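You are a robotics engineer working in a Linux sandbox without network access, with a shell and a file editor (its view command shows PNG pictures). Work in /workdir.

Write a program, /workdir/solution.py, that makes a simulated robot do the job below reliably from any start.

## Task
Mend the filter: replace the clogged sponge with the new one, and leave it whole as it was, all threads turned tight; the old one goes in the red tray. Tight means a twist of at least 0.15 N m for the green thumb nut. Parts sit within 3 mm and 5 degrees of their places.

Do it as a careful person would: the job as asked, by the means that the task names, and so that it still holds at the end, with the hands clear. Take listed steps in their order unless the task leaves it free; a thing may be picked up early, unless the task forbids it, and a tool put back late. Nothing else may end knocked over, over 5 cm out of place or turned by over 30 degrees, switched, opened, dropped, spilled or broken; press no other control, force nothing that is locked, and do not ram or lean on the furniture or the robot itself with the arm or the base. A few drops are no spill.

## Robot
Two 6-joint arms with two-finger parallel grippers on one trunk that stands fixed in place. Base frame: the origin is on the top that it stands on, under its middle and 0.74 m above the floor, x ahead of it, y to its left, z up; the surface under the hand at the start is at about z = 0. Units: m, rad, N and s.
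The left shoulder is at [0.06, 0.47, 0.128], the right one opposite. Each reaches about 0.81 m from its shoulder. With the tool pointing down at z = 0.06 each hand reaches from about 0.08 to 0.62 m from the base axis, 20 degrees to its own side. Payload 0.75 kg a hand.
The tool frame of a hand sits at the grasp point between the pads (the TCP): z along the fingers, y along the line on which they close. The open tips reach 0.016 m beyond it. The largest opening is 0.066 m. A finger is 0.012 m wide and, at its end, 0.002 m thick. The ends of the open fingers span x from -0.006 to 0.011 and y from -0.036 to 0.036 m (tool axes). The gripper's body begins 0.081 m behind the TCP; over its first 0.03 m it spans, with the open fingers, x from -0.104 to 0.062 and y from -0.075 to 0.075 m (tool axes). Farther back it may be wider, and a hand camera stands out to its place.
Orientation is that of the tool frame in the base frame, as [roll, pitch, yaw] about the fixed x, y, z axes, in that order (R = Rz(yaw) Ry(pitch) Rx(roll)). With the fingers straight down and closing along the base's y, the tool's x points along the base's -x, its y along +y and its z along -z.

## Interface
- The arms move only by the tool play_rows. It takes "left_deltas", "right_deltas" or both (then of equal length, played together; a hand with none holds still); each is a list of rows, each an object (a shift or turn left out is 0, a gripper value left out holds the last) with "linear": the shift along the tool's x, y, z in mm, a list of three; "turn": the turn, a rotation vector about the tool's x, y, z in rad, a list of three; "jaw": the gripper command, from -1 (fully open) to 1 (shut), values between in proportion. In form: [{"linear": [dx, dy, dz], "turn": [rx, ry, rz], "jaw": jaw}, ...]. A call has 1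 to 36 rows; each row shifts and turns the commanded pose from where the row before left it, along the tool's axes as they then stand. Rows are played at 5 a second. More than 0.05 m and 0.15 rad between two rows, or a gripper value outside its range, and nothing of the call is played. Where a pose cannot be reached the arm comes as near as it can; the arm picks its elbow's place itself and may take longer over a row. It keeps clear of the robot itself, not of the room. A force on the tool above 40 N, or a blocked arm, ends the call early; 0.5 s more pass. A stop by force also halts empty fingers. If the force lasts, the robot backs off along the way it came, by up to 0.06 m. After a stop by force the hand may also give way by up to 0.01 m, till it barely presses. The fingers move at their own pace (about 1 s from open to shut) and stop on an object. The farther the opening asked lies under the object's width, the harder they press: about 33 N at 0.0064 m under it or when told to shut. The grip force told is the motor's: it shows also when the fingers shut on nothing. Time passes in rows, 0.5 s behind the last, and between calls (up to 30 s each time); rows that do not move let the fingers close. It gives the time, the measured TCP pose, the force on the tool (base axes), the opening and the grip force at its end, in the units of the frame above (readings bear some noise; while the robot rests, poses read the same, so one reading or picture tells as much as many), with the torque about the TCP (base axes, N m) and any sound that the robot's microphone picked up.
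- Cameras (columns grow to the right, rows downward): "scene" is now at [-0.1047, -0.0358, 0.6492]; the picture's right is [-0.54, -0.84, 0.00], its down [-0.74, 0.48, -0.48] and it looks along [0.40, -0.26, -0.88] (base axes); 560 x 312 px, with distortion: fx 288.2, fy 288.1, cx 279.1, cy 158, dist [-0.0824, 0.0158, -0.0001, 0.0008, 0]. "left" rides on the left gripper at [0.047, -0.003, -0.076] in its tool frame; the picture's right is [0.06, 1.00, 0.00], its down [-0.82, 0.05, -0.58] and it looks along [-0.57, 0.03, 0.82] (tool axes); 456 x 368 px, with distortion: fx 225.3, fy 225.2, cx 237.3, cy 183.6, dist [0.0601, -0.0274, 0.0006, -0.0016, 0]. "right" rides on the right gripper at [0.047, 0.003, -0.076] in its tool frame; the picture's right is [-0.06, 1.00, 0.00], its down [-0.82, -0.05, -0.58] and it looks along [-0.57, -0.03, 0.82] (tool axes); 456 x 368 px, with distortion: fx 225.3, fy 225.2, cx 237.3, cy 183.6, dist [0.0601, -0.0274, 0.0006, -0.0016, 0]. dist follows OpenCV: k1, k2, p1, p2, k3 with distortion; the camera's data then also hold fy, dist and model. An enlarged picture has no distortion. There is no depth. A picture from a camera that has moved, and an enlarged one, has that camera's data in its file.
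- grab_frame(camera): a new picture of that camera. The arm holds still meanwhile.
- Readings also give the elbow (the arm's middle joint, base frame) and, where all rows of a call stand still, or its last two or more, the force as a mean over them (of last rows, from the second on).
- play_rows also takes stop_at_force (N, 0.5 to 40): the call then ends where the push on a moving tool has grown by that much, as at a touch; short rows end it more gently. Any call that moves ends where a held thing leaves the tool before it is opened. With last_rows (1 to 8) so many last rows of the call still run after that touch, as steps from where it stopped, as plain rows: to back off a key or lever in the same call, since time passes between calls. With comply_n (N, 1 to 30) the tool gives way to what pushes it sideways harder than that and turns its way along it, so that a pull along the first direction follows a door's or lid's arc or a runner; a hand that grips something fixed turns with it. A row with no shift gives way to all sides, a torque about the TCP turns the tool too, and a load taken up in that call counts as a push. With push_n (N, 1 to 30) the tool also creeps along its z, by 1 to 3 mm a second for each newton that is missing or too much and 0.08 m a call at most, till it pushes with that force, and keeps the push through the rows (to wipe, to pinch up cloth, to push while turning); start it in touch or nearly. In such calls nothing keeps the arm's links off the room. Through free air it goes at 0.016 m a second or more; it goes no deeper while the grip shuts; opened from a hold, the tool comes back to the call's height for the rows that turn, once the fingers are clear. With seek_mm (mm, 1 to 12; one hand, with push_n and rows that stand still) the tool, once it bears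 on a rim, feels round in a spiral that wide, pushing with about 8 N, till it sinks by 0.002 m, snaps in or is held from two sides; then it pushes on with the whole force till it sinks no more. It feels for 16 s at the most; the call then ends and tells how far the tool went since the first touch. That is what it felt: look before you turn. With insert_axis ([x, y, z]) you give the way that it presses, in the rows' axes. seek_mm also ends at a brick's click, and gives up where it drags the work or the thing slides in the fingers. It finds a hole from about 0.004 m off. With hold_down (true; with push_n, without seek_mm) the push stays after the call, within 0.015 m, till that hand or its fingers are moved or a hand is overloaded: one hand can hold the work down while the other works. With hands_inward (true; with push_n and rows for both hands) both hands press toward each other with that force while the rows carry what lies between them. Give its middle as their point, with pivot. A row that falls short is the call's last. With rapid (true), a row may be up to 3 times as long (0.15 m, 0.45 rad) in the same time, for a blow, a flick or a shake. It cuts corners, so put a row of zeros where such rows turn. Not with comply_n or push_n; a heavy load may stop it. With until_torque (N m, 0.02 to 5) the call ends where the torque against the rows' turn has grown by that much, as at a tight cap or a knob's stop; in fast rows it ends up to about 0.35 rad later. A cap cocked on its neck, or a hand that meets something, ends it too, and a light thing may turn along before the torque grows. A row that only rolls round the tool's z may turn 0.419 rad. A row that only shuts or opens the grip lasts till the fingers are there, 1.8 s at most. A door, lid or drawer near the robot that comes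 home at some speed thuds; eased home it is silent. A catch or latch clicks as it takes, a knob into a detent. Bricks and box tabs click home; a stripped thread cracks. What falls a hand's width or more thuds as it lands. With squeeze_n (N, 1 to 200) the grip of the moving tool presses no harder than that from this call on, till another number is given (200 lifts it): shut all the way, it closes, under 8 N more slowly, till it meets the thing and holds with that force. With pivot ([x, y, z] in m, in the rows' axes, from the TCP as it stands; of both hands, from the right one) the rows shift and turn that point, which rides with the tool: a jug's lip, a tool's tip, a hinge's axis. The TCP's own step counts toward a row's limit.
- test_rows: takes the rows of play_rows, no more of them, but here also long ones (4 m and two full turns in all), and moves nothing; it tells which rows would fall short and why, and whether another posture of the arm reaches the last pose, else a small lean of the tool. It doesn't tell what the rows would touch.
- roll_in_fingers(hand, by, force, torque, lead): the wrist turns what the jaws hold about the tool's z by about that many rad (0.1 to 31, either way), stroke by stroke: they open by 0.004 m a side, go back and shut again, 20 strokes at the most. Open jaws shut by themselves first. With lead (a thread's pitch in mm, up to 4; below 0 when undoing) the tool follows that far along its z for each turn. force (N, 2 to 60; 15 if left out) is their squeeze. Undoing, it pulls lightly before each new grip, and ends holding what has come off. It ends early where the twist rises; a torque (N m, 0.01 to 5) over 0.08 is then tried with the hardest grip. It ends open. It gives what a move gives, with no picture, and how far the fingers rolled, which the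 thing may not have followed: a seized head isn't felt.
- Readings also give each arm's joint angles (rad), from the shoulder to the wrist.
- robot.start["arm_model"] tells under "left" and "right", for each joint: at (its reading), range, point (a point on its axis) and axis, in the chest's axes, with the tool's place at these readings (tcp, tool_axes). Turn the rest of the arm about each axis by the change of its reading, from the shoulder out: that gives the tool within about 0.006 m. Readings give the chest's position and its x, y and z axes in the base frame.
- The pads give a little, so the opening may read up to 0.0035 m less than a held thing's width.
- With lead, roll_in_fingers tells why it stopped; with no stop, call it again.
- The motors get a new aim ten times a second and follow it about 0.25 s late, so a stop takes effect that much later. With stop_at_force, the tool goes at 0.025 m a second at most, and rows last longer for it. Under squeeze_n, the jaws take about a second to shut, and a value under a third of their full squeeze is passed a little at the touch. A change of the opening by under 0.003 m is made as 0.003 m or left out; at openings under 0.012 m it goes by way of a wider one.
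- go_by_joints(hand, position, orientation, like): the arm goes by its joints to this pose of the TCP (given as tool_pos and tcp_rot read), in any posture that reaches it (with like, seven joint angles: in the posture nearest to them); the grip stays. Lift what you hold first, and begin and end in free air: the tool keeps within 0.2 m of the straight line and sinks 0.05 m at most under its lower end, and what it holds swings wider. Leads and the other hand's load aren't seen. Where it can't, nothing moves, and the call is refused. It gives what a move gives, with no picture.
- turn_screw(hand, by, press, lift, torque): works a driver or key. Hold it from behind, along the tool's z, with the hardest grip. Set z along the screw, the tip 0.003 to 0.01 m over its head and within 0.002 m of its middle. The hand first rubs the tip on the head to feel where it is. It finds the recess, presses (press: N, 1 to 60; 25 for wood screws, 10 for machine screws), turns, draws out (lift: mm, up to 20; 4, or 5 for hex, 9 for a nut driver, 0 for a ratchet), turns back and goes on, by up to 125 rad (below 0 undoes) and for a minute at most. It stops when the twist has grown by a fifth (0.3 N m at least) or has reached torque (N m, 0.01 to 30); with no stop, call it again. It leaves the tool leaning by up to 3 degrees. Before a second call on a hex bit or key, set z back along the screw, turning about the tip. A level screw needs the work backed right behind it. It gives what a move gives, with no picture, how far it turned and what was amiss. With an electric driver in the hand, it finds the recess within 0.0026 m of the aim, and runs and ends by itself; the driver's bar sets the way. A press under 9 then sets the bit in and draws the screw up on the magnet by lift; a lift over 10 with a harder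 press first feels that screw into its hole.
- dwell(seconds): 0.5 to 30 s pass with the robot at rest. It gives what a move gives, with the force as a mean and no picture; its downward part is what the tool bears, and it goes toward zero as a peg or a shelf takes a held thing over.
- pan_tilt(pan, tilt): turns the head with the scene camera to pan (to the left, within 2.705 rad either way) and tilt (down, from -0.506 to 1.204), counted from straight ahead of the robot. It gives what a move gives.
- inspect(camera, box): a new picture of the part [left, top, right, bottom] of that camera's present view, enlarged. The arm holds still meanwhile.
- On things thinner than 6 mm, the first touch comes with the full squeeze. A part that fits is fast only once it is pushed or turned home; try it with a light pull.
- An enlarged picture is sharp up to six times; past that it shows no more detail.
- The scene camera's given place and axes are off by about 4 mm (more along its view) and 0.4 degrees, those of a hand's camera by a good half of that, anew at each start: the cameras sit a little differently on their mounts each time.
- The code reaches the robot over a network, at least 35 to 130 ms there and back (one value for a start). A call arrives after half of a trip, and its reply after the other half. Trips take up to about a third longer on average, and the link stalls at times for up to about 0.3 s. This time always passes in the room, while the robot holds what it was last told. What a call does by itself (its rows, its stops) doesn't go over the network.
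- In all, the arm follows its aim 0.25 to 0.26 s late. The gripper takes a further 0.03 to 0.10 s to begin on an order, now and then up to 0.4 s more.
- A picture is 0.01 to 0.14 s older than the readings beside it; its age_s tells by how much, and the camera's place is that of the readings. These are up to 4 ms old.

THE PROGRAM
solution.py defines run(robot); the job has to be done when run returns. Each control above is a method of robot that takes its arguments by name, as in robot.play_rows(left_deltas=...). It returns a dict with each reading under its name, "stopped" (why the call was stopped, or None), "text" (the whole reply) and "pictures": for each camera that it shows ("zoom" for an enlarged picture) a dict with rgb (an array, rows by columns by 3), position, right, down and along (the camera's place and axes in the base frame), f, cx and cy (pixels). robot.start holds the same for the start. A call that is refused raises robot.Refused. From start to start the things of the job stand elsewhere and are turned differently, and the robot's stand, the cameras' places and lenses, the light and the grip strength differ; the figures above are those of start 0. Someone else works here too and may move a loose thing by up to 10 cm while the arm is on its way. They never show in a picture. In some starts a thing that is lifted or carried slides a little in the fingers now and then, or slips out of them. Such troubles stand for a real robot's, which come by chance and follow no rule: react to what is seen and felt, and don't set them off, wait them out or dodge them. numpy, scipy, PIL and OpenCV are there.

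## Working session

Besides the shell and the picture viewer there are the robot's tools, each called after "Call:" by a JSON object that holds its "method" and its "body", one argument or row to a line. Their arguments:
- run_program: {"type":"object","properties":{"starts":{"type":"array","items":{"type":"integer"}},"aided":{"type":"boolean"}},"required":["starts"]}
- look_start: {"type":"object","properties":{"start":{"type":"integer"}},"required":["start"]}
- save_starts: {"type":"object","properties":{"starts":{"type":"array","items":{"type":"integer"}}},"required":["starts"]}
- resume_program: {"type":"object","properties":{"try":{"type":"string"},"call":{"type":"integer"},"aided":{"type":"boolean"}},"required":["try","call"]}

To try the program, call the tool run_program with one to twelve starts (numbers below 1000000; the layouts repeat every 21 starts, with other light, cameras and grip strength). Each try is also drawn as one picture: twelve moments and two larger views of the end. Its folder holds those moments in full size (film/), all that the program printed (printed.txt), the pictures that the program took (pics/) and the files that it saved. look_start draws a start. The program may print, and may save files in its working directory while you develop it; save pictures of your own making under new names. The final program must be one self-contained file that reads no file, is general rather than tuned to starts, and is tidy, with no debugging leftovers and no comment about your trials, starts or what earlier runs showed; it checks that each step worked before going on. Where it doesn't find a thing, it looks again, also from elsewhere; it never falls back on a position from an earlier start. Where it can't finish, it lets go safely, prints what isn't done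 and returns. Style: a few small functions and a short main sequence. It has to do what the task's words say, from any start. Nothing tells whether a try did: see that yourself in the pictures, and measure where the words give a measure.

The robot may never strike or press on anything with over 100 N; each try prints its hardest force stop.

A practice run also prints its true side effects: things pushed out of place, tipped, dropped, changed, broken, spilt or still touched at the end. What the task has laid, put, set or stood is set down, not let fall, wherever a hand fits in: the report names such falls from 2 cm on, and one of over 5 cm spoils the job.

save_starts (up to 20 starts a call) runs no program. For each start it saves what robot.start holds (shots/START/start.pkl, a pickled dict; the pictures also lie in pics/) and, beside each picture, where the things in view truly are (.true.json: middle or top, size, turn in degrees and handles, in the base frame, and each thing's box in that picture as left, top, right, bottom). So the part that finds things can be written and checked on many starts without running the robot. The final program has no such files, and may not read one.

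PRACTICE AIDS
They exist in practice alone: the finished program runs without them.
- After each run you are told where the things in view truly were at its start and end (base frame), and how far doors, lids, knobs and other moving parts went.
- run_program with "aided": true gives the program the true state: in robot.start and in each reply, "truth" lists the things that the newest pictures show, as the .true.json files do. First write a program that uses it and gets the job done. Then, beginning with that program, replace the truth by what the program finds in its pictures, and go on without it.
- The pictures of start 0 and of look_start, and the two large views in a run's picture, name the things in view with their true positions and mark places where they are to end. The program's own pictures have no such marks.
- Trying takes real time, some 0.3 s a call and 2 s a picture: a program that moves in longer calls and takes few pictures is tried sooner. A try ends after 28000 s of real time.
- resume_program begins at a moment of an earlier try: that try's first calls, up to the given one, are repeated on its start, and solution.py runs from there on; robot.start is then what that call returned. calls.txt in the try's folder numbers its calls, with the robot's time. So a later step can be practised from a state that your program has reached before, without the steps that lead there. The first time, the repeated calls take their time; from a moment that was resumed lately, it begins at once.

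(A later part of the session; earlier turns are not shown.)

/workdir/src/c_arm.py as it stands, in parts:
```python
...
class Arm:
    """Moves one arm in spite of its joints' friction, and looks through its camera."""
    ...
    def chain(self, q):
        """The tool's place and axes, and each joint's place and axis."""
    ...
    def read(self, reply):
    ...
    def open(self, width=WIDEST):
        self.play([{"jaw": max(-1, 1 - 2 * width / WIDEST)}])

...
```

Call:
{"method": "run_program", "body": {
  "starts": [1,17,9],
  "aided": true
}}

```text
start 1: the program ran to its end; ended at 145 s after 74 calls; force stops 0; side effects: none; picture: runs/011_start1/film.png
truly, at the start (base frame, m): filter stand middle [0.251, -0.09, 0.086], turned -162.0 degrees; green gravel basket middle [0.251, -0.09, 0.033], turned -162.0 degrees; new sponge middle [0.116, -0.13, 0.018], turned -115.0 degrees; white ring basket middle [0.251, -0.09, 0.094], turned -162.0 degrees; orange carbon basket middle [0.251, -0.09, 0.12], turned -162.0 degrees; filter cover middle [0.251, -0.09, 0.138], turned -162.0 degrees; green thumb nut middle [0.251, -0.09, 0.15], turned -162.0 degrees; outlet pipe middle [0.251, -0.09, 0.186], turned -162.0 degrees; clogged sponge middle [0.251, -0.09, 0.063], turned -162.0 degrees; tower scrap top [0.137, 0.149, 0.004], turned -110.0 degrees; leaflet middle [0.422, -0.455, 0.133], turned -101.0 degrees
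truly, at the end (base frame, m): filter stand middle [0.251, -0.09, 0.086], turned -162.0 degrees; green gravel basket middle [0.251, -0.09, 0.033], turned -162.0 degrees; new sponge middle [0.116, -0.13, 0.018], turned -115.0 degrees; white ring basket middle [0.251, -0.09, 0.094], turned -162.0 degrees; orange carbon basket middle [0.251, -0.09, 0.12], turned -162.0 degrees; filter cover middle [0.251, -0.09, 0.138], turned -162.0 degrees; green thumb nut middle [0.251, -0.09, 0.15], turned -162.0 degrees; outlet pipe middle [0.251, -0.09, 0.186], turned -162.0 degrees; clogged sponge middle [0.251, -0.09, 0.063], turned -162.0 degrees; tower scrap top [0.137, 0.149, 0.004], turned -110.0 degrees; leaflet middle [0.422, -0.455, 0.133], turned -101.0 degrees; red tray middle [0.137, 0.149, 0.015], turned -110.0 degrees
  fit#0 score 0.97 moved [ 1.3  0.1 -3.6] lean [4.3 8.5] foot [ 0.225  -0.1442  0.2757]
r 0 10 0.28 [ 1.1  1.4 -3.3] [-0.3 -0.7 -0.7] 0.62 [-2.9  5.3 -0.4] [-0.4 -0.9]
r 0 0 0.25 [-0.6 -1.5  0.9] [ 0.2  1.7 -0.4] 0.70 [-2.1  3.5 -0.9] [-0. -1.]
r 0 0 0.24 [ 0.7 -0.7 -0.2] [ 0.3 -1.4 -0.1] 0.63 [-3.2  4.6 -1.4] [-0.  -0.9]
r 40 0 0.25 [ 0.1  0.6 -0.4] [ 0.5 -0.2  0.1] 0.68 [-2.8  3.8 -1. ] [-0.  -1.1]
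r 90 0 0.25 [-0.  -0.2  0.8] [ 0.9  1.3 -1.8] 0.57 [-3.3  3.  -1.4] [ 0.1 -1.2]
r -40 0 0.25 [-0.3 -0.5  1.5] [ 0.6 -0.2 -0.6] 0.69 [-2.2  3.2 -0.9] [ 0.  -0.9]
r 0 15 0.25 [-0.5  1.  -1. ] [-0.1 -0.6  0.1] 0.66 [-1.6  3.9 -0.7] [-0.4 -0.8]
r -20 30 0.24 [-0.3 -0.1 -0.8] [ 0.5 -1.   0.8] 0.69 [-2.9  3.9 -1.3] [-0.1  0. ]
r 0 30 0.24 [-0.1  1.2 -0.5] [ 0.7 -0.3  0.2] 0.65 [-2.   4.1  0.6] [-0.8 -0.4]
r 30 45 0.23 [ 0.4  0.4 -1.2] [ 0.2 -0.4 -0.6] 0.71 [2.8 2.9 1.8] [-1.7 -0.4]
r 35 45 0.16 [-1.6  0.4  1.7] [-0.7  0.5 -0.2] 0.64 [1.2 0.4 1.3] [-1.7 -0.4]
r 35 45 0.1 [-0.8 -0.5  0.5] [-0.4  0.3  0.6] 0.58 [ 0.1 -0.8  0.3] [-1.5 -0. ]
r 35 65 0.08 [-0.3 -0.6  0.4] [-0.8  0.5 -1.1] 0.54 [ 0.3 -1.6 -1.4] [-1.5  0.3]
r 35 45 0.22 [ 0.1 -1.1 -2.2] [0.8 0.4 0.1] 0.63 [2.3 2.6 1.8] [-1.7 -0.9]
r 0 10 0.28 [-0.4 -1.2  0.9] [0.4 0.1 0.7] 0.64 [-2.4  5.2 -0.5] [-0.4 -0.9]
skip 0 10
skip 0 0
skip 0 0
skip 40 0
skip 90 0
skip -40 0
  fit#1 score 0.89 moved [ 1.7 -0.4 -0.6] lean [  4.6 -13.5] foot [ 0.2449 -0.0623  0.2443]
l 0 15 0.25 [ 2.8  0.  -0.1] [ 1.9 -0.3 -5.1] 0.79 [ 6.1 11.  -3.4] [-0.2 -2.7]
l -20 30 0.24 [-1.9  1.4 -1.5] [ 0.6  2.1 -1.2] 0.76 [ 8.9 10.8 -7. ] [-0.8 -3.3]
l 0 30 0.24 [-1.   0.4  1.9] [0.  0.5 0.5] 0.80 [ 5.5 10.2 -9.1] [-0.7 -3. ]
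l 30 45 0.23 [-0.3  0.5 -0.9] [ 0.3 -0.1  0.3] 0.79 [-1.   6.7 -7.2] [-0.8 -1.6]
l 35 45 0.16 [-0.1 -0.5  0.9] [-0.7  0.2  0.8] 0.74 [-3.5  5.  -4.6] [-0.6 -1.2]
l 35 45 0.1 [ 0.8 -0.2 -1.9] [-0.9 -0.3 -1. ] 0.74 [-4.8  3.4 -2.4] [-0.4 -0.9]
l 35 65 0.08 [0.2 0.4 0.2] [-0.1 -0.4 -0.1] 0.72 [-5.1  2.4  4.1] [-1.   1.3]
l 35 45 0.22 [-0.3  1.1  0.4] [-0.   0.2 -0.1] 0.80 [-2.2  6.3 -6.2] [-0.8 -1.6]
skip 0 10

start 17: the program ran to its end; ended at 163 s after 83 calls; force stops 0; side effects: none; picture: runs/011_start17/film.png
truly, at the start (base frame, m): filter stand middle [0.223, -0.07, 0.086], turned -134.0 degrees; green gravel basket middle [0.223, -0.07, 0.033], turned -134.0 degrees; new sponge middle [0.199, -0.252, 0.018], turned -90.0 degrees; white ring basket middle [0.223, -0.07, 0.094], turned -134.0 degrees; orange carbon basket middle [0.223, -0.07, 0.12], turned -134.0 degrees; filter cover middle [0.223, -0.07, 0.138], turned -134.0 degrees; green thumb nut middle [0.223, -0.07, 0.15], turned -134.0 degrees; outlet pipe middle [0.223, -0.07, 0.186], turned -134.0 degrees; clogged sponge middle [0.223, -0.07, 0.063], turned -134.0 degrees; tower scrap top [0.143, 0.235, 0.004], turned -94.0 degrees; leaflet middle [0.442, -0.356, 0.133], turned -83.0 degrees; red tray middle [0.143, 0.235, 0.015], turned -94.0 degrees
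truly, at the end (base frame, m): filter stand middle [0.223, -0.07, 0.086], turned -134.0 degrees; green gravel basket middle [0.223, -0.07, 0.033], turned -134.0 degrees; new sponge middle [0.199, -0.252, 0.018], turned -90.0 degrees; white ring basket middle [0.223, -0.07, 0.094], turned -134.0 degrees; orange carbon basket middle [0.223, -0.07, 0.12], turned -134.0 degrees; filter cover middle [0.223, -0.07, 0.138], turned -134.0 degrees; green thumb nut middle [0.223, -0.07, 0.15], turned -134.0 degrees; outlet pipe middle [0.223, -0.07, 0.186], turned -134.0 degrees; clogged sponge middle [0.223, -0.07, 0.063], turned -134.0 degrees; tower scrap top [0.143, 0.235, 0.004], turned -94.0 degrees; leaflet middle [0.442, -0.356, 0.133], turned -83.0 degrees; red tray middle [0.143, 0.235, 0.015], turned -94.0 degrees
  fit#0 score 0.86 moved [ 1.9  2.6 -0.1] lean [3.6 9. ] foot [ 0.2022 -0.122   0.2776]
r 0 10 0.28 [ 1.6  0.7 -2.5] [-0.   1.  -2.3] 0.68 [5.1 6.8 2. ] [-2.2 -0.7]
r 0 0 0.25 [ 0.5 -2.2  2. ] [-1.   0.9  1.5] 0.72 [3.5 6.2 0.5] [-2.3 -0.7]
r 0 0 0.24 [ 0.9  0.2 -0.7] [-0.9  0.4 -0.4] 0.68 [3.4 6.7 1.1] [-2.3 -0.6]
r 40 0 0.25 [ 1.  -1.8  0.3] [-0.2  0.4 -0.1] 0.71 [ 2.3  5.6 -0.1] [-2.  -0.5]
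r 90 0 0.25 [-1.  -1.4  0.7] [-0.3  0.2 -0.5] 0.66 [ 1.1  4.1 -1.5] [-1.9 -0.1]
r -40 0 0.25 [ 0.2  1.2 -0.8] [ 0.9 -0.3 -0.6] 0.73 [4.3 6.3 1.8] [-2.5 -0.8]
r 0 15 0.25 [ 0.3  0.7 -0.3] [-0.2  0.3 -0.8] 0.69 [3.5 7.  1.7] [-2.3 -0.7]
r -20 30 0.24 [ 0.5 -0.4  0.1] [ 0.  -0.2  0.3] 0.74 [ 1.3 10.8  8.4] [-2.  -1.2]
r 0 30 0.24 [-0.4  0.4 -0.2] [ 0.6 -0.4 -0.3] 0.72 [1.9 7.9 4.9] [-2.2 -0.5]
r 30 45 0.23 [-1.4 -0.3  1.5] [-0.6 -0.8  1.1] 0.72 [-1.6  2.7 -4.5] [-2.1  1.1]
r 35 45 0.16 [0.4 0.3 1.4] [-1.  -0.8 -1.4] 0.66 [-6.2  2.3 -6.3] [-1.8  1.3]
r 35 45 0.1 [0.2 0.4 1.2] [0.2 0.3 0.3] 0.63 [-9.9  3.7 -6.1] [-1.5  1.2]
r 35 65 0.08 [-1.   1.   1.2] [-1.7  0.1  0.1] 0.63 [-15.8   3.4  -7.9] [-0.8  1.5]
r 35 45 0.22 [ 0.6 -1.1 -4.8] [ 0.6 -0.5 -2.3] 0.72 [-2.6  1.4 -7.2] [-1.9  1.4]
r 0 10 0.28 [ 0.9 -0.9  2.4] [ 0.1 -0.   2.2] 0.68 [5.6 6.7 2.1] [-2.2 -0.7]
  fit#1 score 0.92 moved [ 1.7 -4.1 -2. ] lean [ 2.8 -9.5] foot [ 0.2089 -0.017   0.2768]
l 0 10 0.28 [ 2.7  0.6 -2.3] [ 1.5 -0.3 -1.2] 0.68 [ 7.  12.5 -5.5] [ 0.2 -2.6]
skip 0 0
l 0 0 0.24 [-1.1 -0.5  1. ] [0.4 0.1 0.5] 0.64 [ 6.3 10.8 -3.9] [ 0.4 -2.6]
skip 40 0
skip 90 0
skip -40 0
l 0 15 0.25 [ 0.7  0.8 -0.6] [-1.4  0.6  0.1] 0.74 [ 7.8 11.2 -4.8] [-0.  -2.7]
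l -20 30 0.24 [ 0.7  0.2 -1.7] [ 0.1  1.5 -1.1] 0.71 [12.3  9.5 -7.8] [-0.4 -3. ]
l 0 30 0.24 [-1.1 -0.2  0.1] [-0.4  0.8 -0.4] 0.70 [ 7.4  8.  -9.9] [-0.2 -2.8]
l 30 45 0.23 [ 1.7 -0.1 -0.5] [ 0.3  0.2 -0.3] 0.73 [-2.4  5.7 -7.4] [ 0.  -1.6]
l 35 45 0.16 [0.2 0.1 0. ] [-1.4 -0.   0.9] 0.65 [-3.9  3.7 -4.2] [ 0.2 -1.1]
l 35 45 0.1 [-0.  -0.3  1. ] [-1.5  0.4  0.2] 0.64 [-4.9  2.2 -1.5] [ 0.5 -1. ]
l 35 65 0.08 [ 0.5 -1.1  0.1] [ 0.1 -0.7  0.1] 0.62 [-4.7  0.7  6.3] [0.1 1.1]
l 35 45 0.22 [-0.7  1.3 -1. ] [ 0.4  0.6 -1.4] 0.73 [-3.9  5.9 -6.4] [-0.1 -1.9]
l 0 10 0.28 [ 0.6 -0.3  2.9] [ 0.2 -1.5  1. ] 0.69 [ 6.8 12.4 -5.6] [ 0.2 -2.6]

start 9: the program ran to its end; ended at 170 s after 88 calls; force stops 1, the hardest at 119 N; side effects: none; picture: runs/011_start9/film.png
truly, at the start (base frame, m): filter stand middle [0.283, -0.001, 0.086], turned -101.0 degrees; green gravel basket middle [0.283, -0.001, 0.033], turned -101.0 degrees; new sponge middle [0.118, -0.186, 0.018], turned -106.0 degrees; white ring basket middle [0.283, -0.001, 0.094], turned -101.0 degrees; orange carbon basket middle [0.283, -0.001, 0.12], turned -101.0 degrees; filter cover middle [0.283, -0.001, 0.138], turned -101.0 degrees; green thumb nut middle [0.283, -0.001, 0.15], turned -101.0 degrees; outlet pipe middle [0.283, -0.001, 0.186], turned -101.0 degrees; clogged sponge middle [0.283, -0.001, 0.063], turned -101.0 degrees; tower scrap top [0.233, 0.199, 0.004], turned -122.0 degrees; red tray middle [0.233, 0.199, 0.015], turned -122.0 degrees; leaflet middle [0.39, -0.322, 0.133], turned -90.0 degrees
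truly, at the end (base frame, m): filter stand middle [0.283, -0.001, 0.086], turned -101.0 degrees; green gravel basket middle [0.283, -0.001, 0.033], turned -101.0 degrees; new sponge middle [0.118, -0.186, 0.018], turned -106.0 degrees; white ring basket middle [0.283, -0.001, 0.094], turned -101.0 degrees; orange carbon basket middle [0.283, -0.001, 0.12], turned -101.0 degrees; filter cover middle [0.283, -0.001, 0.138], turned -101.0 degrees; green thumb nut middle [0.283, -0.001, 0.15], turned -101.0 degrees; outlet pipe middle [0.283, -0.001, 0.186], turned -101.0 degrees; clogged sponge middle [0.283, -0.001, 0.063], turned -101.0 degrees; tower scrap top [0.233, 0.199, 0.004], turned -122.0 degrees; leaflet middle [0.412, -0.322, 0.133], turned -95.0 degrees; red tray middle [0.233, 0.199, 0.015], turned -122.0 degrees
trunk or arm so far: 113 N', 'stops so far: 1, the hardest at 119 N']
l 0 15 0.25 [-0.7  0.5 -2. ] [ 0.3  0.4 -0.7] 0.80 [-5.4 -5.2  3.1] [1.3 1.8]
   >> ['hardest press of base, trunk or arm so far: 113 N', 'stops so far: 1, the hardest at 119 N']
   >> ['hardest press of base, trunk or arm so far: 113 N', 'stops so far: 1, the hardest at 119 N']
l -20 30 0.24 [-0.6  0.1 -0.7] [-0.4  0.7 -0.1] 0.77 [-6.6 -3.7  0.3] [1.8 1.2]
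   >> ['hardest press of base, trunk or arm so far: 113 N', 'stops so far: 1, the hardest at 119 N']
   >> ['hardest press of base, trunk or arm so far: 113 N', 'stops so far: 1, the hardest at 119 N']
l 0 30 0.24 [-0.1  0.2 -0.5] [-0.8  0.1 -0.4] 0.77 [-4.1 -5.1  4.4] [1.2 1.6]
   >> ['hardest press of base, trunk or arm so far: 113 N', 'stops so far: 1, the hardest at 119 N']
   >> ['hardest press of base, trunk or arm so far: 113 N', 'stops so far: 1, the hardest at 119 N']
l 30 45 0.23 [-0.  -0.1 -0.6] [-0.  -0.4 -0.3] 0.77 [ 3.5 -4.3  8.7] [0.1 1.4]
   >> ['hardest press of base, trunk or arm so far: 113 N', 'stops so far: 1, the hardest at 119 N']
   >> ['hardest press of base, trunk or arm so far: 113 N', 'stops so far: 1, the hardest at 119 N']
l 35 45 0.16 [-0.4  0.5  1.4] [-0.1 -0.6  0.8] 0.76 [ 5.6 -1.9  7.9] [-0.1  1.4]
   >> ['hardest press of base, trunk or arm so far: 113 N', 'stops so far: 1, the hardest at 119 N']
   >> ['hardest press of base, trunk or arm so far: 113 N', 'stops so far: 1, the hardest at 119 N']
l 35 45 0.1 [-0.8  0.4  1. ] [-0.  -0.   0.6] 0.75 [7.2 0.  6.4] [-0.1  0.9]
   >> ['hardest press of base, trunk or arm so far: 113 N', 'stops so far: 1, the hardest at 119 N']
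   >> ['hardest press of base, trunk or arm so far: 113 N', 'stops so far: 1, the hardest at 119 N']
l 35 65 0.08 [ 1.2 -1.6  0.3] [-0.8  0.7 -0.5] 0.75 [10.2  1.1  3. ] [-0.3  0.3]
   >> ['hardest press of base, trunk or arm so far: 113 N', 'stops so far: 1, the hardest at 119 N']
   >> ['hardest press of base, trunk or arm so far: 113 N', 'stops so far: 1, the hardest at 119 N']
l 35 45 0.22 [-1.1  1.1 -2.5] [-1.   0.7 -0.6] 0.78 [ 3.9 -4.5  9. ] [-0.   1.8]
   >> ['hardest press of base, trunk or arm so far: 113 N', 'stops so far: 1, the hardest at 119 N']
   >> ['hardest press of base, trunk or arm so far: 113 N', 'stops so far: 1, the hardest at 119 N']
l 0 10 0.28 [ 1.5 -0.9  1. ] [ 0.8 -0.8  0.3] 0.76 [-6.8 -6.4  3.2] [1.3 1.9]
   >> ['hardest press of base, trunk or arm so far: 113 N', 'stops so far: 1, the hardest at 119 N']
```

```bash
cd /workdir; grep -n -m3 -B1 -A1 "stopped" runs/011_start9/printed.txt | cut -c1-260; cat > dev/t6.py <<'EOF'
import sys,pickle,types
exec(open('/workdir/src/a_head.py').read()+open('/workdir/src/b_vision.py').read()+open('/workdir/src/c_arm.py').read())
from scipy.optimize import least_squares
np.set_printoptions(precision=1,suppress=True,linewidth=200)
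for st in (1,17,9):
    D,start=pickle.load(open(f'/workdir/runs/011_start{st}/D.pkl','rb'))
    for side in ('right','left'):
        a=Arm(types.SimpleNamespace(start=start),side); d=[x for x in D if x['side']==side and x['score']>0.5]
        def grav(q):
            p,R,P,H=a.chain(q); com=p-0.11*R[:,2]-0.01*R[:,0]
            fa=(P[2]+P[4])/2; ua=(P[1]+P[2])/2
            t=np.array([H[i]@np.cross(com-P[i],[0,0,-9.]) for i in range(6)])
            for i in (1,2): t[i]+=H[i]@np.cross(fa-P[i],[0,0,-9.])
            t[1]+=H[1]@np.cross(ua-P[1],[0,0,-8.])
            return t
        for name,nb in (('offsets',0),('+flex',1),('+backlash',2)):
            def res(x):
                r=[]
                for e in d:
                    g=grav(e['q']); dq=x[:6].copy()
                    if nb==1: dq+=x[6:12]*g
                    if nb==2: dq+=x[6:12]*np.tanh(g/0.1)
                    p,R=a.chain(e['q']+np.radians(dq))[:2]; p0,R0=a.chain(e['q'])[:2]
                    top=p+R@R0.T@(e['foot']+0.12*e['axis']-p0); n=R@R0.T@e['axis']
                    r.append(np.r_[(top-e['c']-[0,0,.12])*1000,np.degrees(n[:2])*4])
                return np.r_[np.ravel(r),x/2]
            s=least_squares(res,np.zeros(12)); r=res(s.x)[:-12].reshape(-1,5)
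            print(st,side[0],name.ljust(10),s.x[:6],s.x[6:],'rms mm',np.sqrt((r[:,:3]**2).mean(0)),'deg',np.round(np.sqrt((r[:,3:]**2).mean(0))/4,2).tolist())
EOF
python3 dev/t6.py
```

```text
4-r 0 0 0.25 [ 0.2 -4.1 27.5] [ 1.4 -3.3 29. ] 0.75 [-1.   0.4  0.3] [-0.1 -0.3]
5:   >> ['the left wrist leant on something, up to 114 N', 'hardest press of base, trunk or arm so far: 113 N', 'stops so far: 1, the hardest at 119 N', 'stopped in row 2 (left hand): the force on the tool passed its limit at 119 N (the readings are from after
6-   >> ['hardest press of base, trunk or arm so far: 113 N', 'stops so far: 1, the hardest at 119 N']
1 r offsets    [ 0.   0.2 -0.4 -0.6  1.   2. ] [0. 0. 0. 0. 0. 0.] rms mm [0.6 0.7 0.8] deg [0.19, 0.15]
1 r +flex      [ 0.   0.3 -0.2 -0.5  1.1  2. ] [ 0.  -0.  -0.1  0.4  0.3 -0. ] rms mm [0.6 0.6 0.5] deg [0.18, 0.19]
1 r +backlash  [ 0.   0.1 -0.3 -0.6  1.   2. ] [ 0.   0.1 -0.3  0.2  0.1 -0.2] rms mm [0.5 0.5 0.7] deg [0.19, 0.17]
1 l offsets    [ 0.6 -0.7  0.8  0.6 -2.5  2. ] [0. 0. 0. 0. 0. 0.] rms mm [0.3 0.7 0.9] deg [0.15, 0.29]
1 l +flex      [ 0.6 -1.4  1.3  0.7 -2.6  1.8] [-0.   0.1 -0.1 -0.5 -0.5 -0. ] rms mm [0.2 0.8 0.5] deg [0.07, 0.22]
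1 l +backlash  [ 0.6 -0.4  0.5  0.7 -2.6  1.9] [ 0.  -0.4  0.5 -0.2 -0.2 -0. ] rms mm [0.3 0.9 0.9] deg [0.07, 0.24]
17 r offsets    [-1.5 -0.2  0.4  2.2  1.  -0.4] [0. 0. 0. 0. 0. 0.] rms mm [1.5 0.9 0.6] deg [0.21, 0.26]
17 r +flex      [-1.5 -0.3  0.1  2.1  1.1 -0.2] [0.  0.  0.  0.6 0.8 0. ] rms mm [1.1 0.7 0.4] deg [0.24, 0.22]
17 r +backlash  [-1.5 -0.   0.1  2.1  1.  -0.2] [-0.  -0.   0.1  0.3  0.3  0.1] rms mm [1.  0.8 0.4] deg [0.23, 0.19]
17 l offsets    [ 0.6 -1.   1.2  0.8 -2.8  0.8] [0. 0. 0. 0. 0. 0.] rms mm [1.  0.7 1.1] deg [0.26, 0.24]
17 l +flex      [ 0.6 -1.6  1.6  0.7 -2.9  0.9] [-0.   0.1 -0.1 -0.2  0.2  0. ] rms mm [1.1 0.6 0.7] deg [0.24, 0.24]
17 l +backlash  [ 0.6 -0.5  0.6  0.7 -2.9  0.8] [-0.  -0.5  0.6 -0.1  0.1  0.1] rms mm [1.1 0.6 1. ] deg [0.23, 0.24]
9 r offsets    [-0.4 -0.1  0.2  0.2 -0.  -3.3] [0. 0. 0. 0. 0. 0.] rms mm [0.3 0.6 0.2] deg [0.1, 0.16]
9 r +flex      [-0.3 -0.3  0.1  0.2 -0.1 -3.2] [ 0.   0.   0.  -0.   0.1 -0. ] rms mm [0.3 0.5 0.3] deg [0.1, 0.16]
9 r +backlash  [-0.3 -0.   0.1  0.2 -0.1 -3.3] [-0.  -0.   0.1 -0.   0.  -0.1] rms mm [0.3 0.6 0.2] deg [0.1, 0.16]
9 l offsets    [ 0.4  0.6 -0.6 -2.   1.1  0.6] [0. 0. 0. 0. 0. 0.] rms mm [0.5 0.5 0.3] deg [0.12, 0.22]
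9 l +flex      [ 0.4  0.4 -0.6 -2.1  0.9  0.5] [ 0.  -0.   0.1 -0.7 -0.2 -0. ] rms mm [0.2 0.5 0.4] deg [0.06, 0.17]
9 l +backlash  [ 0.4  0.2 -0.2 -2.   1.   0.6] [-0.   0.2 -0.2 -0.2 -0.  -0. ] rms mm [0.3 0.5 0.4] deg [0.05, 0.17]
```

```bash
cd /workdir; ls; ls src dev runs; cat src/a_head.py src/b_vision.py
```

```text
dev
pics
runs
shots
solution.py
src
start0
dev:
e0.py
e1.py
e2.py
hook.py
lib0.py
mk.sh
mont.py
t1.py
t2.py
t3.py
t4.py
t5.py
t6.py
vis0.py

runs:
002_start1
003_start1
004_start1
005_start1
006_start1
007_start1
008_start1
009_start1
009_start13
010_start1
011_start1
011_start17
011_start9

src:
a_head.py
b_vision.py
c_arm.py
"""Replace the clogged sponge of the filter and put the filter together again."""
import itertools

import cv2
import numpy as np
from scipy.spatial.transform import Rotation

MM = 0.001
UP = np.array([0.0, 0.0, 1.0])


class Trouble(Exception):
    """A step that could not be finished."""


def unit(v):
    return v / np.maximum(np.linalg.norm(v, axis=-1, keepdims=True), 1e-12)


def turn(vector):
    return cv2.Rodrigues(np.asarray(vector, float))[0]


def turn_of(matrix):
    return Rotation.from_matrix(matrix).as_rotvec()


def swing(a, b):
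    """The smallest rotation that takes direction a to direction b."""
    axis = np.cross(a, b)
    if np.linalg.norm(axis) < 1e-9:
        axis = 1e-9 * unit(np.cross(a, [0.3, 1, 0.1]))
    return turn(unit(axis) * np.arctan2(np.linalg.norm(axis), a @ b))


def angle(a, b):
    return np.degrees(np.arccos(np.clip(a @ b, -1, 1)))


def hand_axes(heading, lean, up=UP):
    """Tool axes with the fingers leaning from straight down toward the heading."""
    return swing(UP, up) @ turn([0, 0, heading]) @ turn([0, -np.radians(lean), 0]) @ np.diag([-1.0, 1, -1])


# ---------------------------------------------------------------- shapes

def tint(*rgb):
    """A colour as a direction in log RGB, where a camera's cast and exposure cancel across an edge."""
    return unit(np.log(rgb) - np.log(rgb).mean())


PALE, DARK = np.zeros(3), -unit(np.ones(3))
GREEN, ORANGE, BROWN, BLUE = tint(30, 130, 85), tint(220, 120, 20), tint(110, 75, 35), tint(40, 130, 220)


def drums(*rows, lift=0.0):
    """Coaxial cylinders given as (radius, bottom, top, tint) in mm."""
    return [(r * MM, low * MM + lift, high * MM + lift, colour) for r, low, high, colour in rows]


# ---------------------------------------------------------------- seeing

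class View:
    """A picture with its camera; `shift` corrects the camera's place."""

    def __init__(self, picture, shift=0.0):
        self.rgb = picture["rgb"].astype(np.float32)
        self.size = np.array(self.rgb.shape[1::-1])
        self.eye = np.array(picture["position"]) + shift
        self.axes = np.array([picture["right"], picture["down"], picture["along"]])
        self.f = picture["f"]
        self.lens = np.array([[self.f, 0, picture["cx"]], [0, picture.get("fy", self.f), picture["cy"]], [0, 0, 1]])
        self.dist = np.array(picture.get("dist", np.zeros(5)), float)

    def project(self, points):
        local = (np.atleast_2d(points) - self.eye) @ self.axes.T
        x, y = (local[:, :2] / np.maximum(local[:, 2:], MM)).T
        k1, k2, p1, p2, k3 = self.dist
        r2 = np.minimum(x * x + y * y, 2.5)
        gain = 1 + k1 * r2 + k2 * r2 ** 2 + k3 * r2 ** 3
        bent = [x * gain + 2 * p1 * x * y + p2 * (r2 + 2 * x * x), y * gain + p1 * (r2 + 2 * y * y) + 2 * p2 * x * y]
        return np.column_stack(bent + [np.ones(len(x))]) @ self.lens[:2].T

    def rays(self, pixels):
        flat = cv2.undistortPoints(np.array(pixels, float).reshape(-1, 1, 2), self.lens, self.dist)[:, 0]
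        return unit(np.column_stack([flat, np.ones(len(flat))]) @ self.axes)

    def on_level(self, pixels, height):
        rays = self.rays(pixels)
        return self.eye + rays * (height - self.eye[2]) / np.minimum(rays[:, 2:], -0.01)

    def across(self, points, tangents):
        """Pixels of points on an edge, and the edge's normals in the picture."""
        pixels = self.project(points)
        along = unit(self.project(points + 1e-4 * tangents) - pixels)
        return pixels, along[:, ::-1] * [1, -1]

    def shows(self, points):
        pixels = self.project(points)
        ahead = (points - self.eye) @ self.axes[2] > 0.01
        return ahead & (pixels > 3).all(1) & (pixels < self.size - 4).all(1)


class Body:
    """A round thing: its drums, the middle of its bottom and its axis."""

    def __init__(self, shape, foot, axis=UP):
        self.shape, self.foot, self.axis = shape, np.array(foot, float), np.array(axis, float)
        self.score = 0.0

    def at(self, height):
        return self.foot + height * self.axis

    def middle(self):
        return self.at(np.mean([(low + high) / 2 for _, low, high, _ in self.shape]))

    def moved(self, shift, rotation=np.eye(3)):
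        middle = self.middle()
        return Body(self.shape, middle + shift + rotation @ (self.foot - middle), rotation @ self.axis)

    def hit(self, eye, rays):
        """Distance to the body along each ray, and the tint met there."""
        frame = swing(UP, self.axis)
        start, rays = (eye - self.foot) @ frame, rays @ frame
        nearest, tints = np.full(len(rays), np.inf), np.zeros((len(rays), 3))
        a, b = (rays[:, :2] ** 2).sum(1) + 1e-12, rays[:, :2] @ start[:2]
        for radius, low, high, colour in self.shape:
            square = b * b - a * (start[:2] @ start[:2] - radius ** 2)
            root = np.sqrt(np.maximum(square, 0))
            caps = np.array([low - start[2], high - start[2]])[:, None] / rays[:, 2]
            enter, leave = np.maximum((-b - root) / a, caps.min(0)), np.minimum((-b + root) / a, caps.max(0))
            met = (square > 0) & (enter <= leave) & (enter > 0) & (enter < nearest)
            nearest[met], tints[met] = enter[met], colour
        return nearest, tints

    def outline(self, view):
        """Points on the rims and flanks that the body does not hide itself, their normals and colour steps."""
        frame = swing(UP, self.axis)
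        eye = (view.eye - self.foot) @ frame
        points, tangents = [], []
        for radius, low, high, _ in self.shape:
            a = np.linspace(0, 2 * np.pi, int(16 + radius * 2000), endpoint=False)
            for z in [low, high] if high - low > MM else [high]:
                points.append(np.column_stack([radius * np.cos(a), radius * np.sin(a), z + 0 * a]))
                tangents.append(np.column_stack([-np.sin(a), np.cos(a), 0 * a]))
            z = np.arange(low + MM, high - 0.9 * MM, 2 * MM)
            spread = np.arccos(min(1, radius / (np.hypot(*eye[:2]) + 1e-9)))
            for a in np.arctan2(eye[1], eye[0]) + np.array([-spread, spread]):
                points.append(np.column_stack([0 * z + radius * np.cos(a), 0 * z + radius * np.sin(a), z]))
                tangents.append(np.tile(UP, (len(z), 1)))
        points = np.vstack(points) @ frame.T + self.foot
        pixels, normals = view.across(points, np.vstack(tangents) @ frame.T)
        distance = np.linalg.norm(points - view.eye, axis=1)
        aside = normals * (0.7 * MM * view.f / distance)[:, None]
        (far_a, tint_a), (far_b, tint_b) = [self.hit(view.eye, view.rays(pixels + k * aside)) for k in (1, -1)]
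        seen = np.maximum(far_a, far_b) > distance - 3 * MM
        return points[seen], normals[seen], unit(tint_a - tint_b)[seen]


class Fingers:
    """The two fingers of a hand, to calibrate its camera and to know what they hide."""
    EDGES = [((-1.6, 0, 14), (-11.8, 0, -45), 30), ((5, 0, 15.7), (0, 0, 15.7), 12), ((10.5, 41.8, -25), (7.2, 10.4, 12), 25)]

    def __init__(self, foot, axes, opening):
        self.foot, self.axes, self.opening, self.axis = foot, axes, opening, axes[:, 2]

    def middle(self):
        return self.foot

    def moved(self, shift, rotation=np.eye(3)):
        return Fingers(self.foot + shift, rotation @ self.axes, self.opening)

    def hides(self, eye, points):
        line = eye + (points - eye)[:, None] * np.linspace(0.02, 0.99, 90)[:, None]
        x, y, z = np.moveaxis((line - self.foot) @ self.axes, -1, 0)
        back, out = 0.017 - z, np.abs(y) - self.opening / 2
        return ((back > 0) & (out > -MM) & (out < 0.009 + 0.85 * back) & (np.abs(x - 0.002) < 0.005 + 0.17 * back)).any(1)

    def outline(self, view):
        points = np.vstack([np.linspace(a, b, n) for a, b, n in self.EDGES]) * MM + [0, self.opening / 2, 0]
        tangents = np.vstack([np.tile(np.subtract(b, a), (n, 1)) for a, b, n in self.EDGES])
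        points = np.vstack([points, points * [1, -1, 1]]) @ self.axes.T + self.foot
        tangents = unit(np.vstack([tangents, tangents * [-1, 1, -1]])) @ self.axes.T
        return points, view.across(points, tangents)[1], np.tile(DARK, (len(points), 1))


def visible_outline(view, body, screens):
    points, normals, steps = body.outline(view)
    seen = view.shows(points)
    for screen in screens:
        if isinstance(screen, Fingers):
            seen &= ~screen.hides(view.eye, points)
        else:
            distance = np.linalg.norm(points - view.eye, axis=1)
            seen &= screen.hit(view.eye, unit(points - view.eye))[0] > distance
    return points[seen], normals[seen], steps[seen]


def pick(image, pixels):
    pixels = pixels.astype(np.float32)
    return cv2.remap(image, pixels[..., 0], pixels[..., 1], cv2.INTER_LINEAR, borderMode=cv2.BORDER_REPLICATE)


def edge_match(one_side, other_side, steps):
    """From 0 to 1, how much the colours across an edge differ in the expected way."""
    change = np.log((one_side + 12) / (other_side + 12))
    expected = np.maximum((change * steps[:, None]).sum(-1), 0)
    size = np.where(steps.any(1)[:, None], expected, 0.6 * np.linalg.norm(change, axis=-1))
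    return size / (size + 0.15)


def pixels_per_mm(view, body):
    return view.f * MM / max(0.03, (body.middle() - view.eye) @ view.axes[2])


def sweep(view, body, screens, reach):
    """The body at the place within reach where its outline meets the picture's edges best."""
    scale = pixels_per_mm(view, body)
    image = cv2.GaussianBlur(view.rgb, (0, 0), max(0.6, 0.7 * scale))
    grid = np.arange(-reach, reach + 1e-6, max(MM, reach / 25))
    grid = np.stack(np.meshgrid(grid, grid), -1).reshape(-1, 2)
    best, best_score = body, 0
    for depth in np.linspace(-1, 1, 5) * min(reach, 0.012):
        tried = body.moved(depth * unit(body.middle() - view.eye))
        points, normals, steps = [x[::2] for x in visible_outline(view, tried, screens)]
        if len(points) < 8:
            continue
        pixels = view.project(points)[:, None] + grid / MM * pixels_per_mm(view, tried)
        aside = normals[:, None] * max(1.2, 1.2 * scale)
        score = edge_match(pick(image, pixels + aside), pick(image, pixels - aside), steps).mean(0)
        score *= 1 - 0.1 * ((grid ** 2).sum(1) + depth ** 2) / reach ** 2
        if score.max() > best_score:
            best, best_score = tried.moved(grid[score.argmax()] @ view.axes[:2]), score.max()
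    return best


def nearest_edges(view, pixels, normals, steps, window, scale):
    """Offset in mm to the best edge along each normal, and how good that edge is."""
    image = cv2.GaussianBlur(view.rgb, (0, 0), max(0.6, 0.15 * window * scale))
    offsets = np.linspace(-1, 1, 31) * max(2, window * scale)
    line = pixels[:, None] + offsets[:, None] * normals[:, None]
    aside = normals[:, None] * max(0.7, 0.25 * window * scale)
    a, b = pick(image, line + aside), pick(image, line - aside)
    contrast = np.linalg.norm(a - b, axis=-1)
    before, here, after = contrast[:, :-2], contrast[:, 1:-1], contrast[:, 2:]
    worth = (edge_match(a, b, steps) * (1 - 0.4 * (offsets / offsets[-1]) ** 2))[:, 1:-1] * (here >= before) * (here > after)
    peaks = offsets[1:-1] + (offsets[1] - offsets[0]) * 0.5 * (before - after) / np.minimum(before - 2 * here + after, -1e-6)
    best = np.arange(len(pixels)), worth.argmax(1)
    return np.clip(peaks[best], offsets[0], offsets[-1]) / scale, worth[best]


def fit(view, guess, screens=(), reach=0.008, lean=3.0):
    """The body moved onto the picture's edges. Its score is the share of its outline that was found."""
    body = sweep(view, guess, screens, reach)
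    prior = np.diag([1 / reach] * 3 + [1 / np.radians(lean)] * 2) ** 2
    for window in (3, 2.5, 2, 1.5, 1.2, 1, 1):
        points, normals, steps = visible_outline(view, body, screens)
        if len(points) < 15:
            body.score = 0.0
            return body
        scale, pixels, sides = pixels_per_mm(view, body), view.project(points), swing(UP, body.axis)[:, :2]
        offsets, worth = nearest_edges(view, pixels, normals, steps, window, scale)
        motions = list(np.eye(3)) + [np.cross(side, points - body.middle()) for side in sides.T]
        slopes = np.column_stack([((view.project(points + 1e-5 * m) - pixels) * normals).sum(1) for m in motions]) / (1e-5 * scale)
        back = np.r_[guess.middle() - body.middle(), np.cross(body.axis, guess.axis) @ sides]
        change = np.zeros(5)
        for _ in range(5):
            weights = 4 * worth / (1 + ((offsets - slopes @ change) / (0.25 * window)) ** 2)
            change = np.linalg.solve(slopes.T @ (slopes * weights[:, None]) + prior, slopes.T @ (weights * offsets) + prior @ back)
        body = body.moved(change[:3], turn(sides @ change[3:]))
    body.score = np.mean((np.abs(offsets - slopes @ change) < max(0.5, 0.7 / scale)) & (worth > 0.2))
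    return body
```

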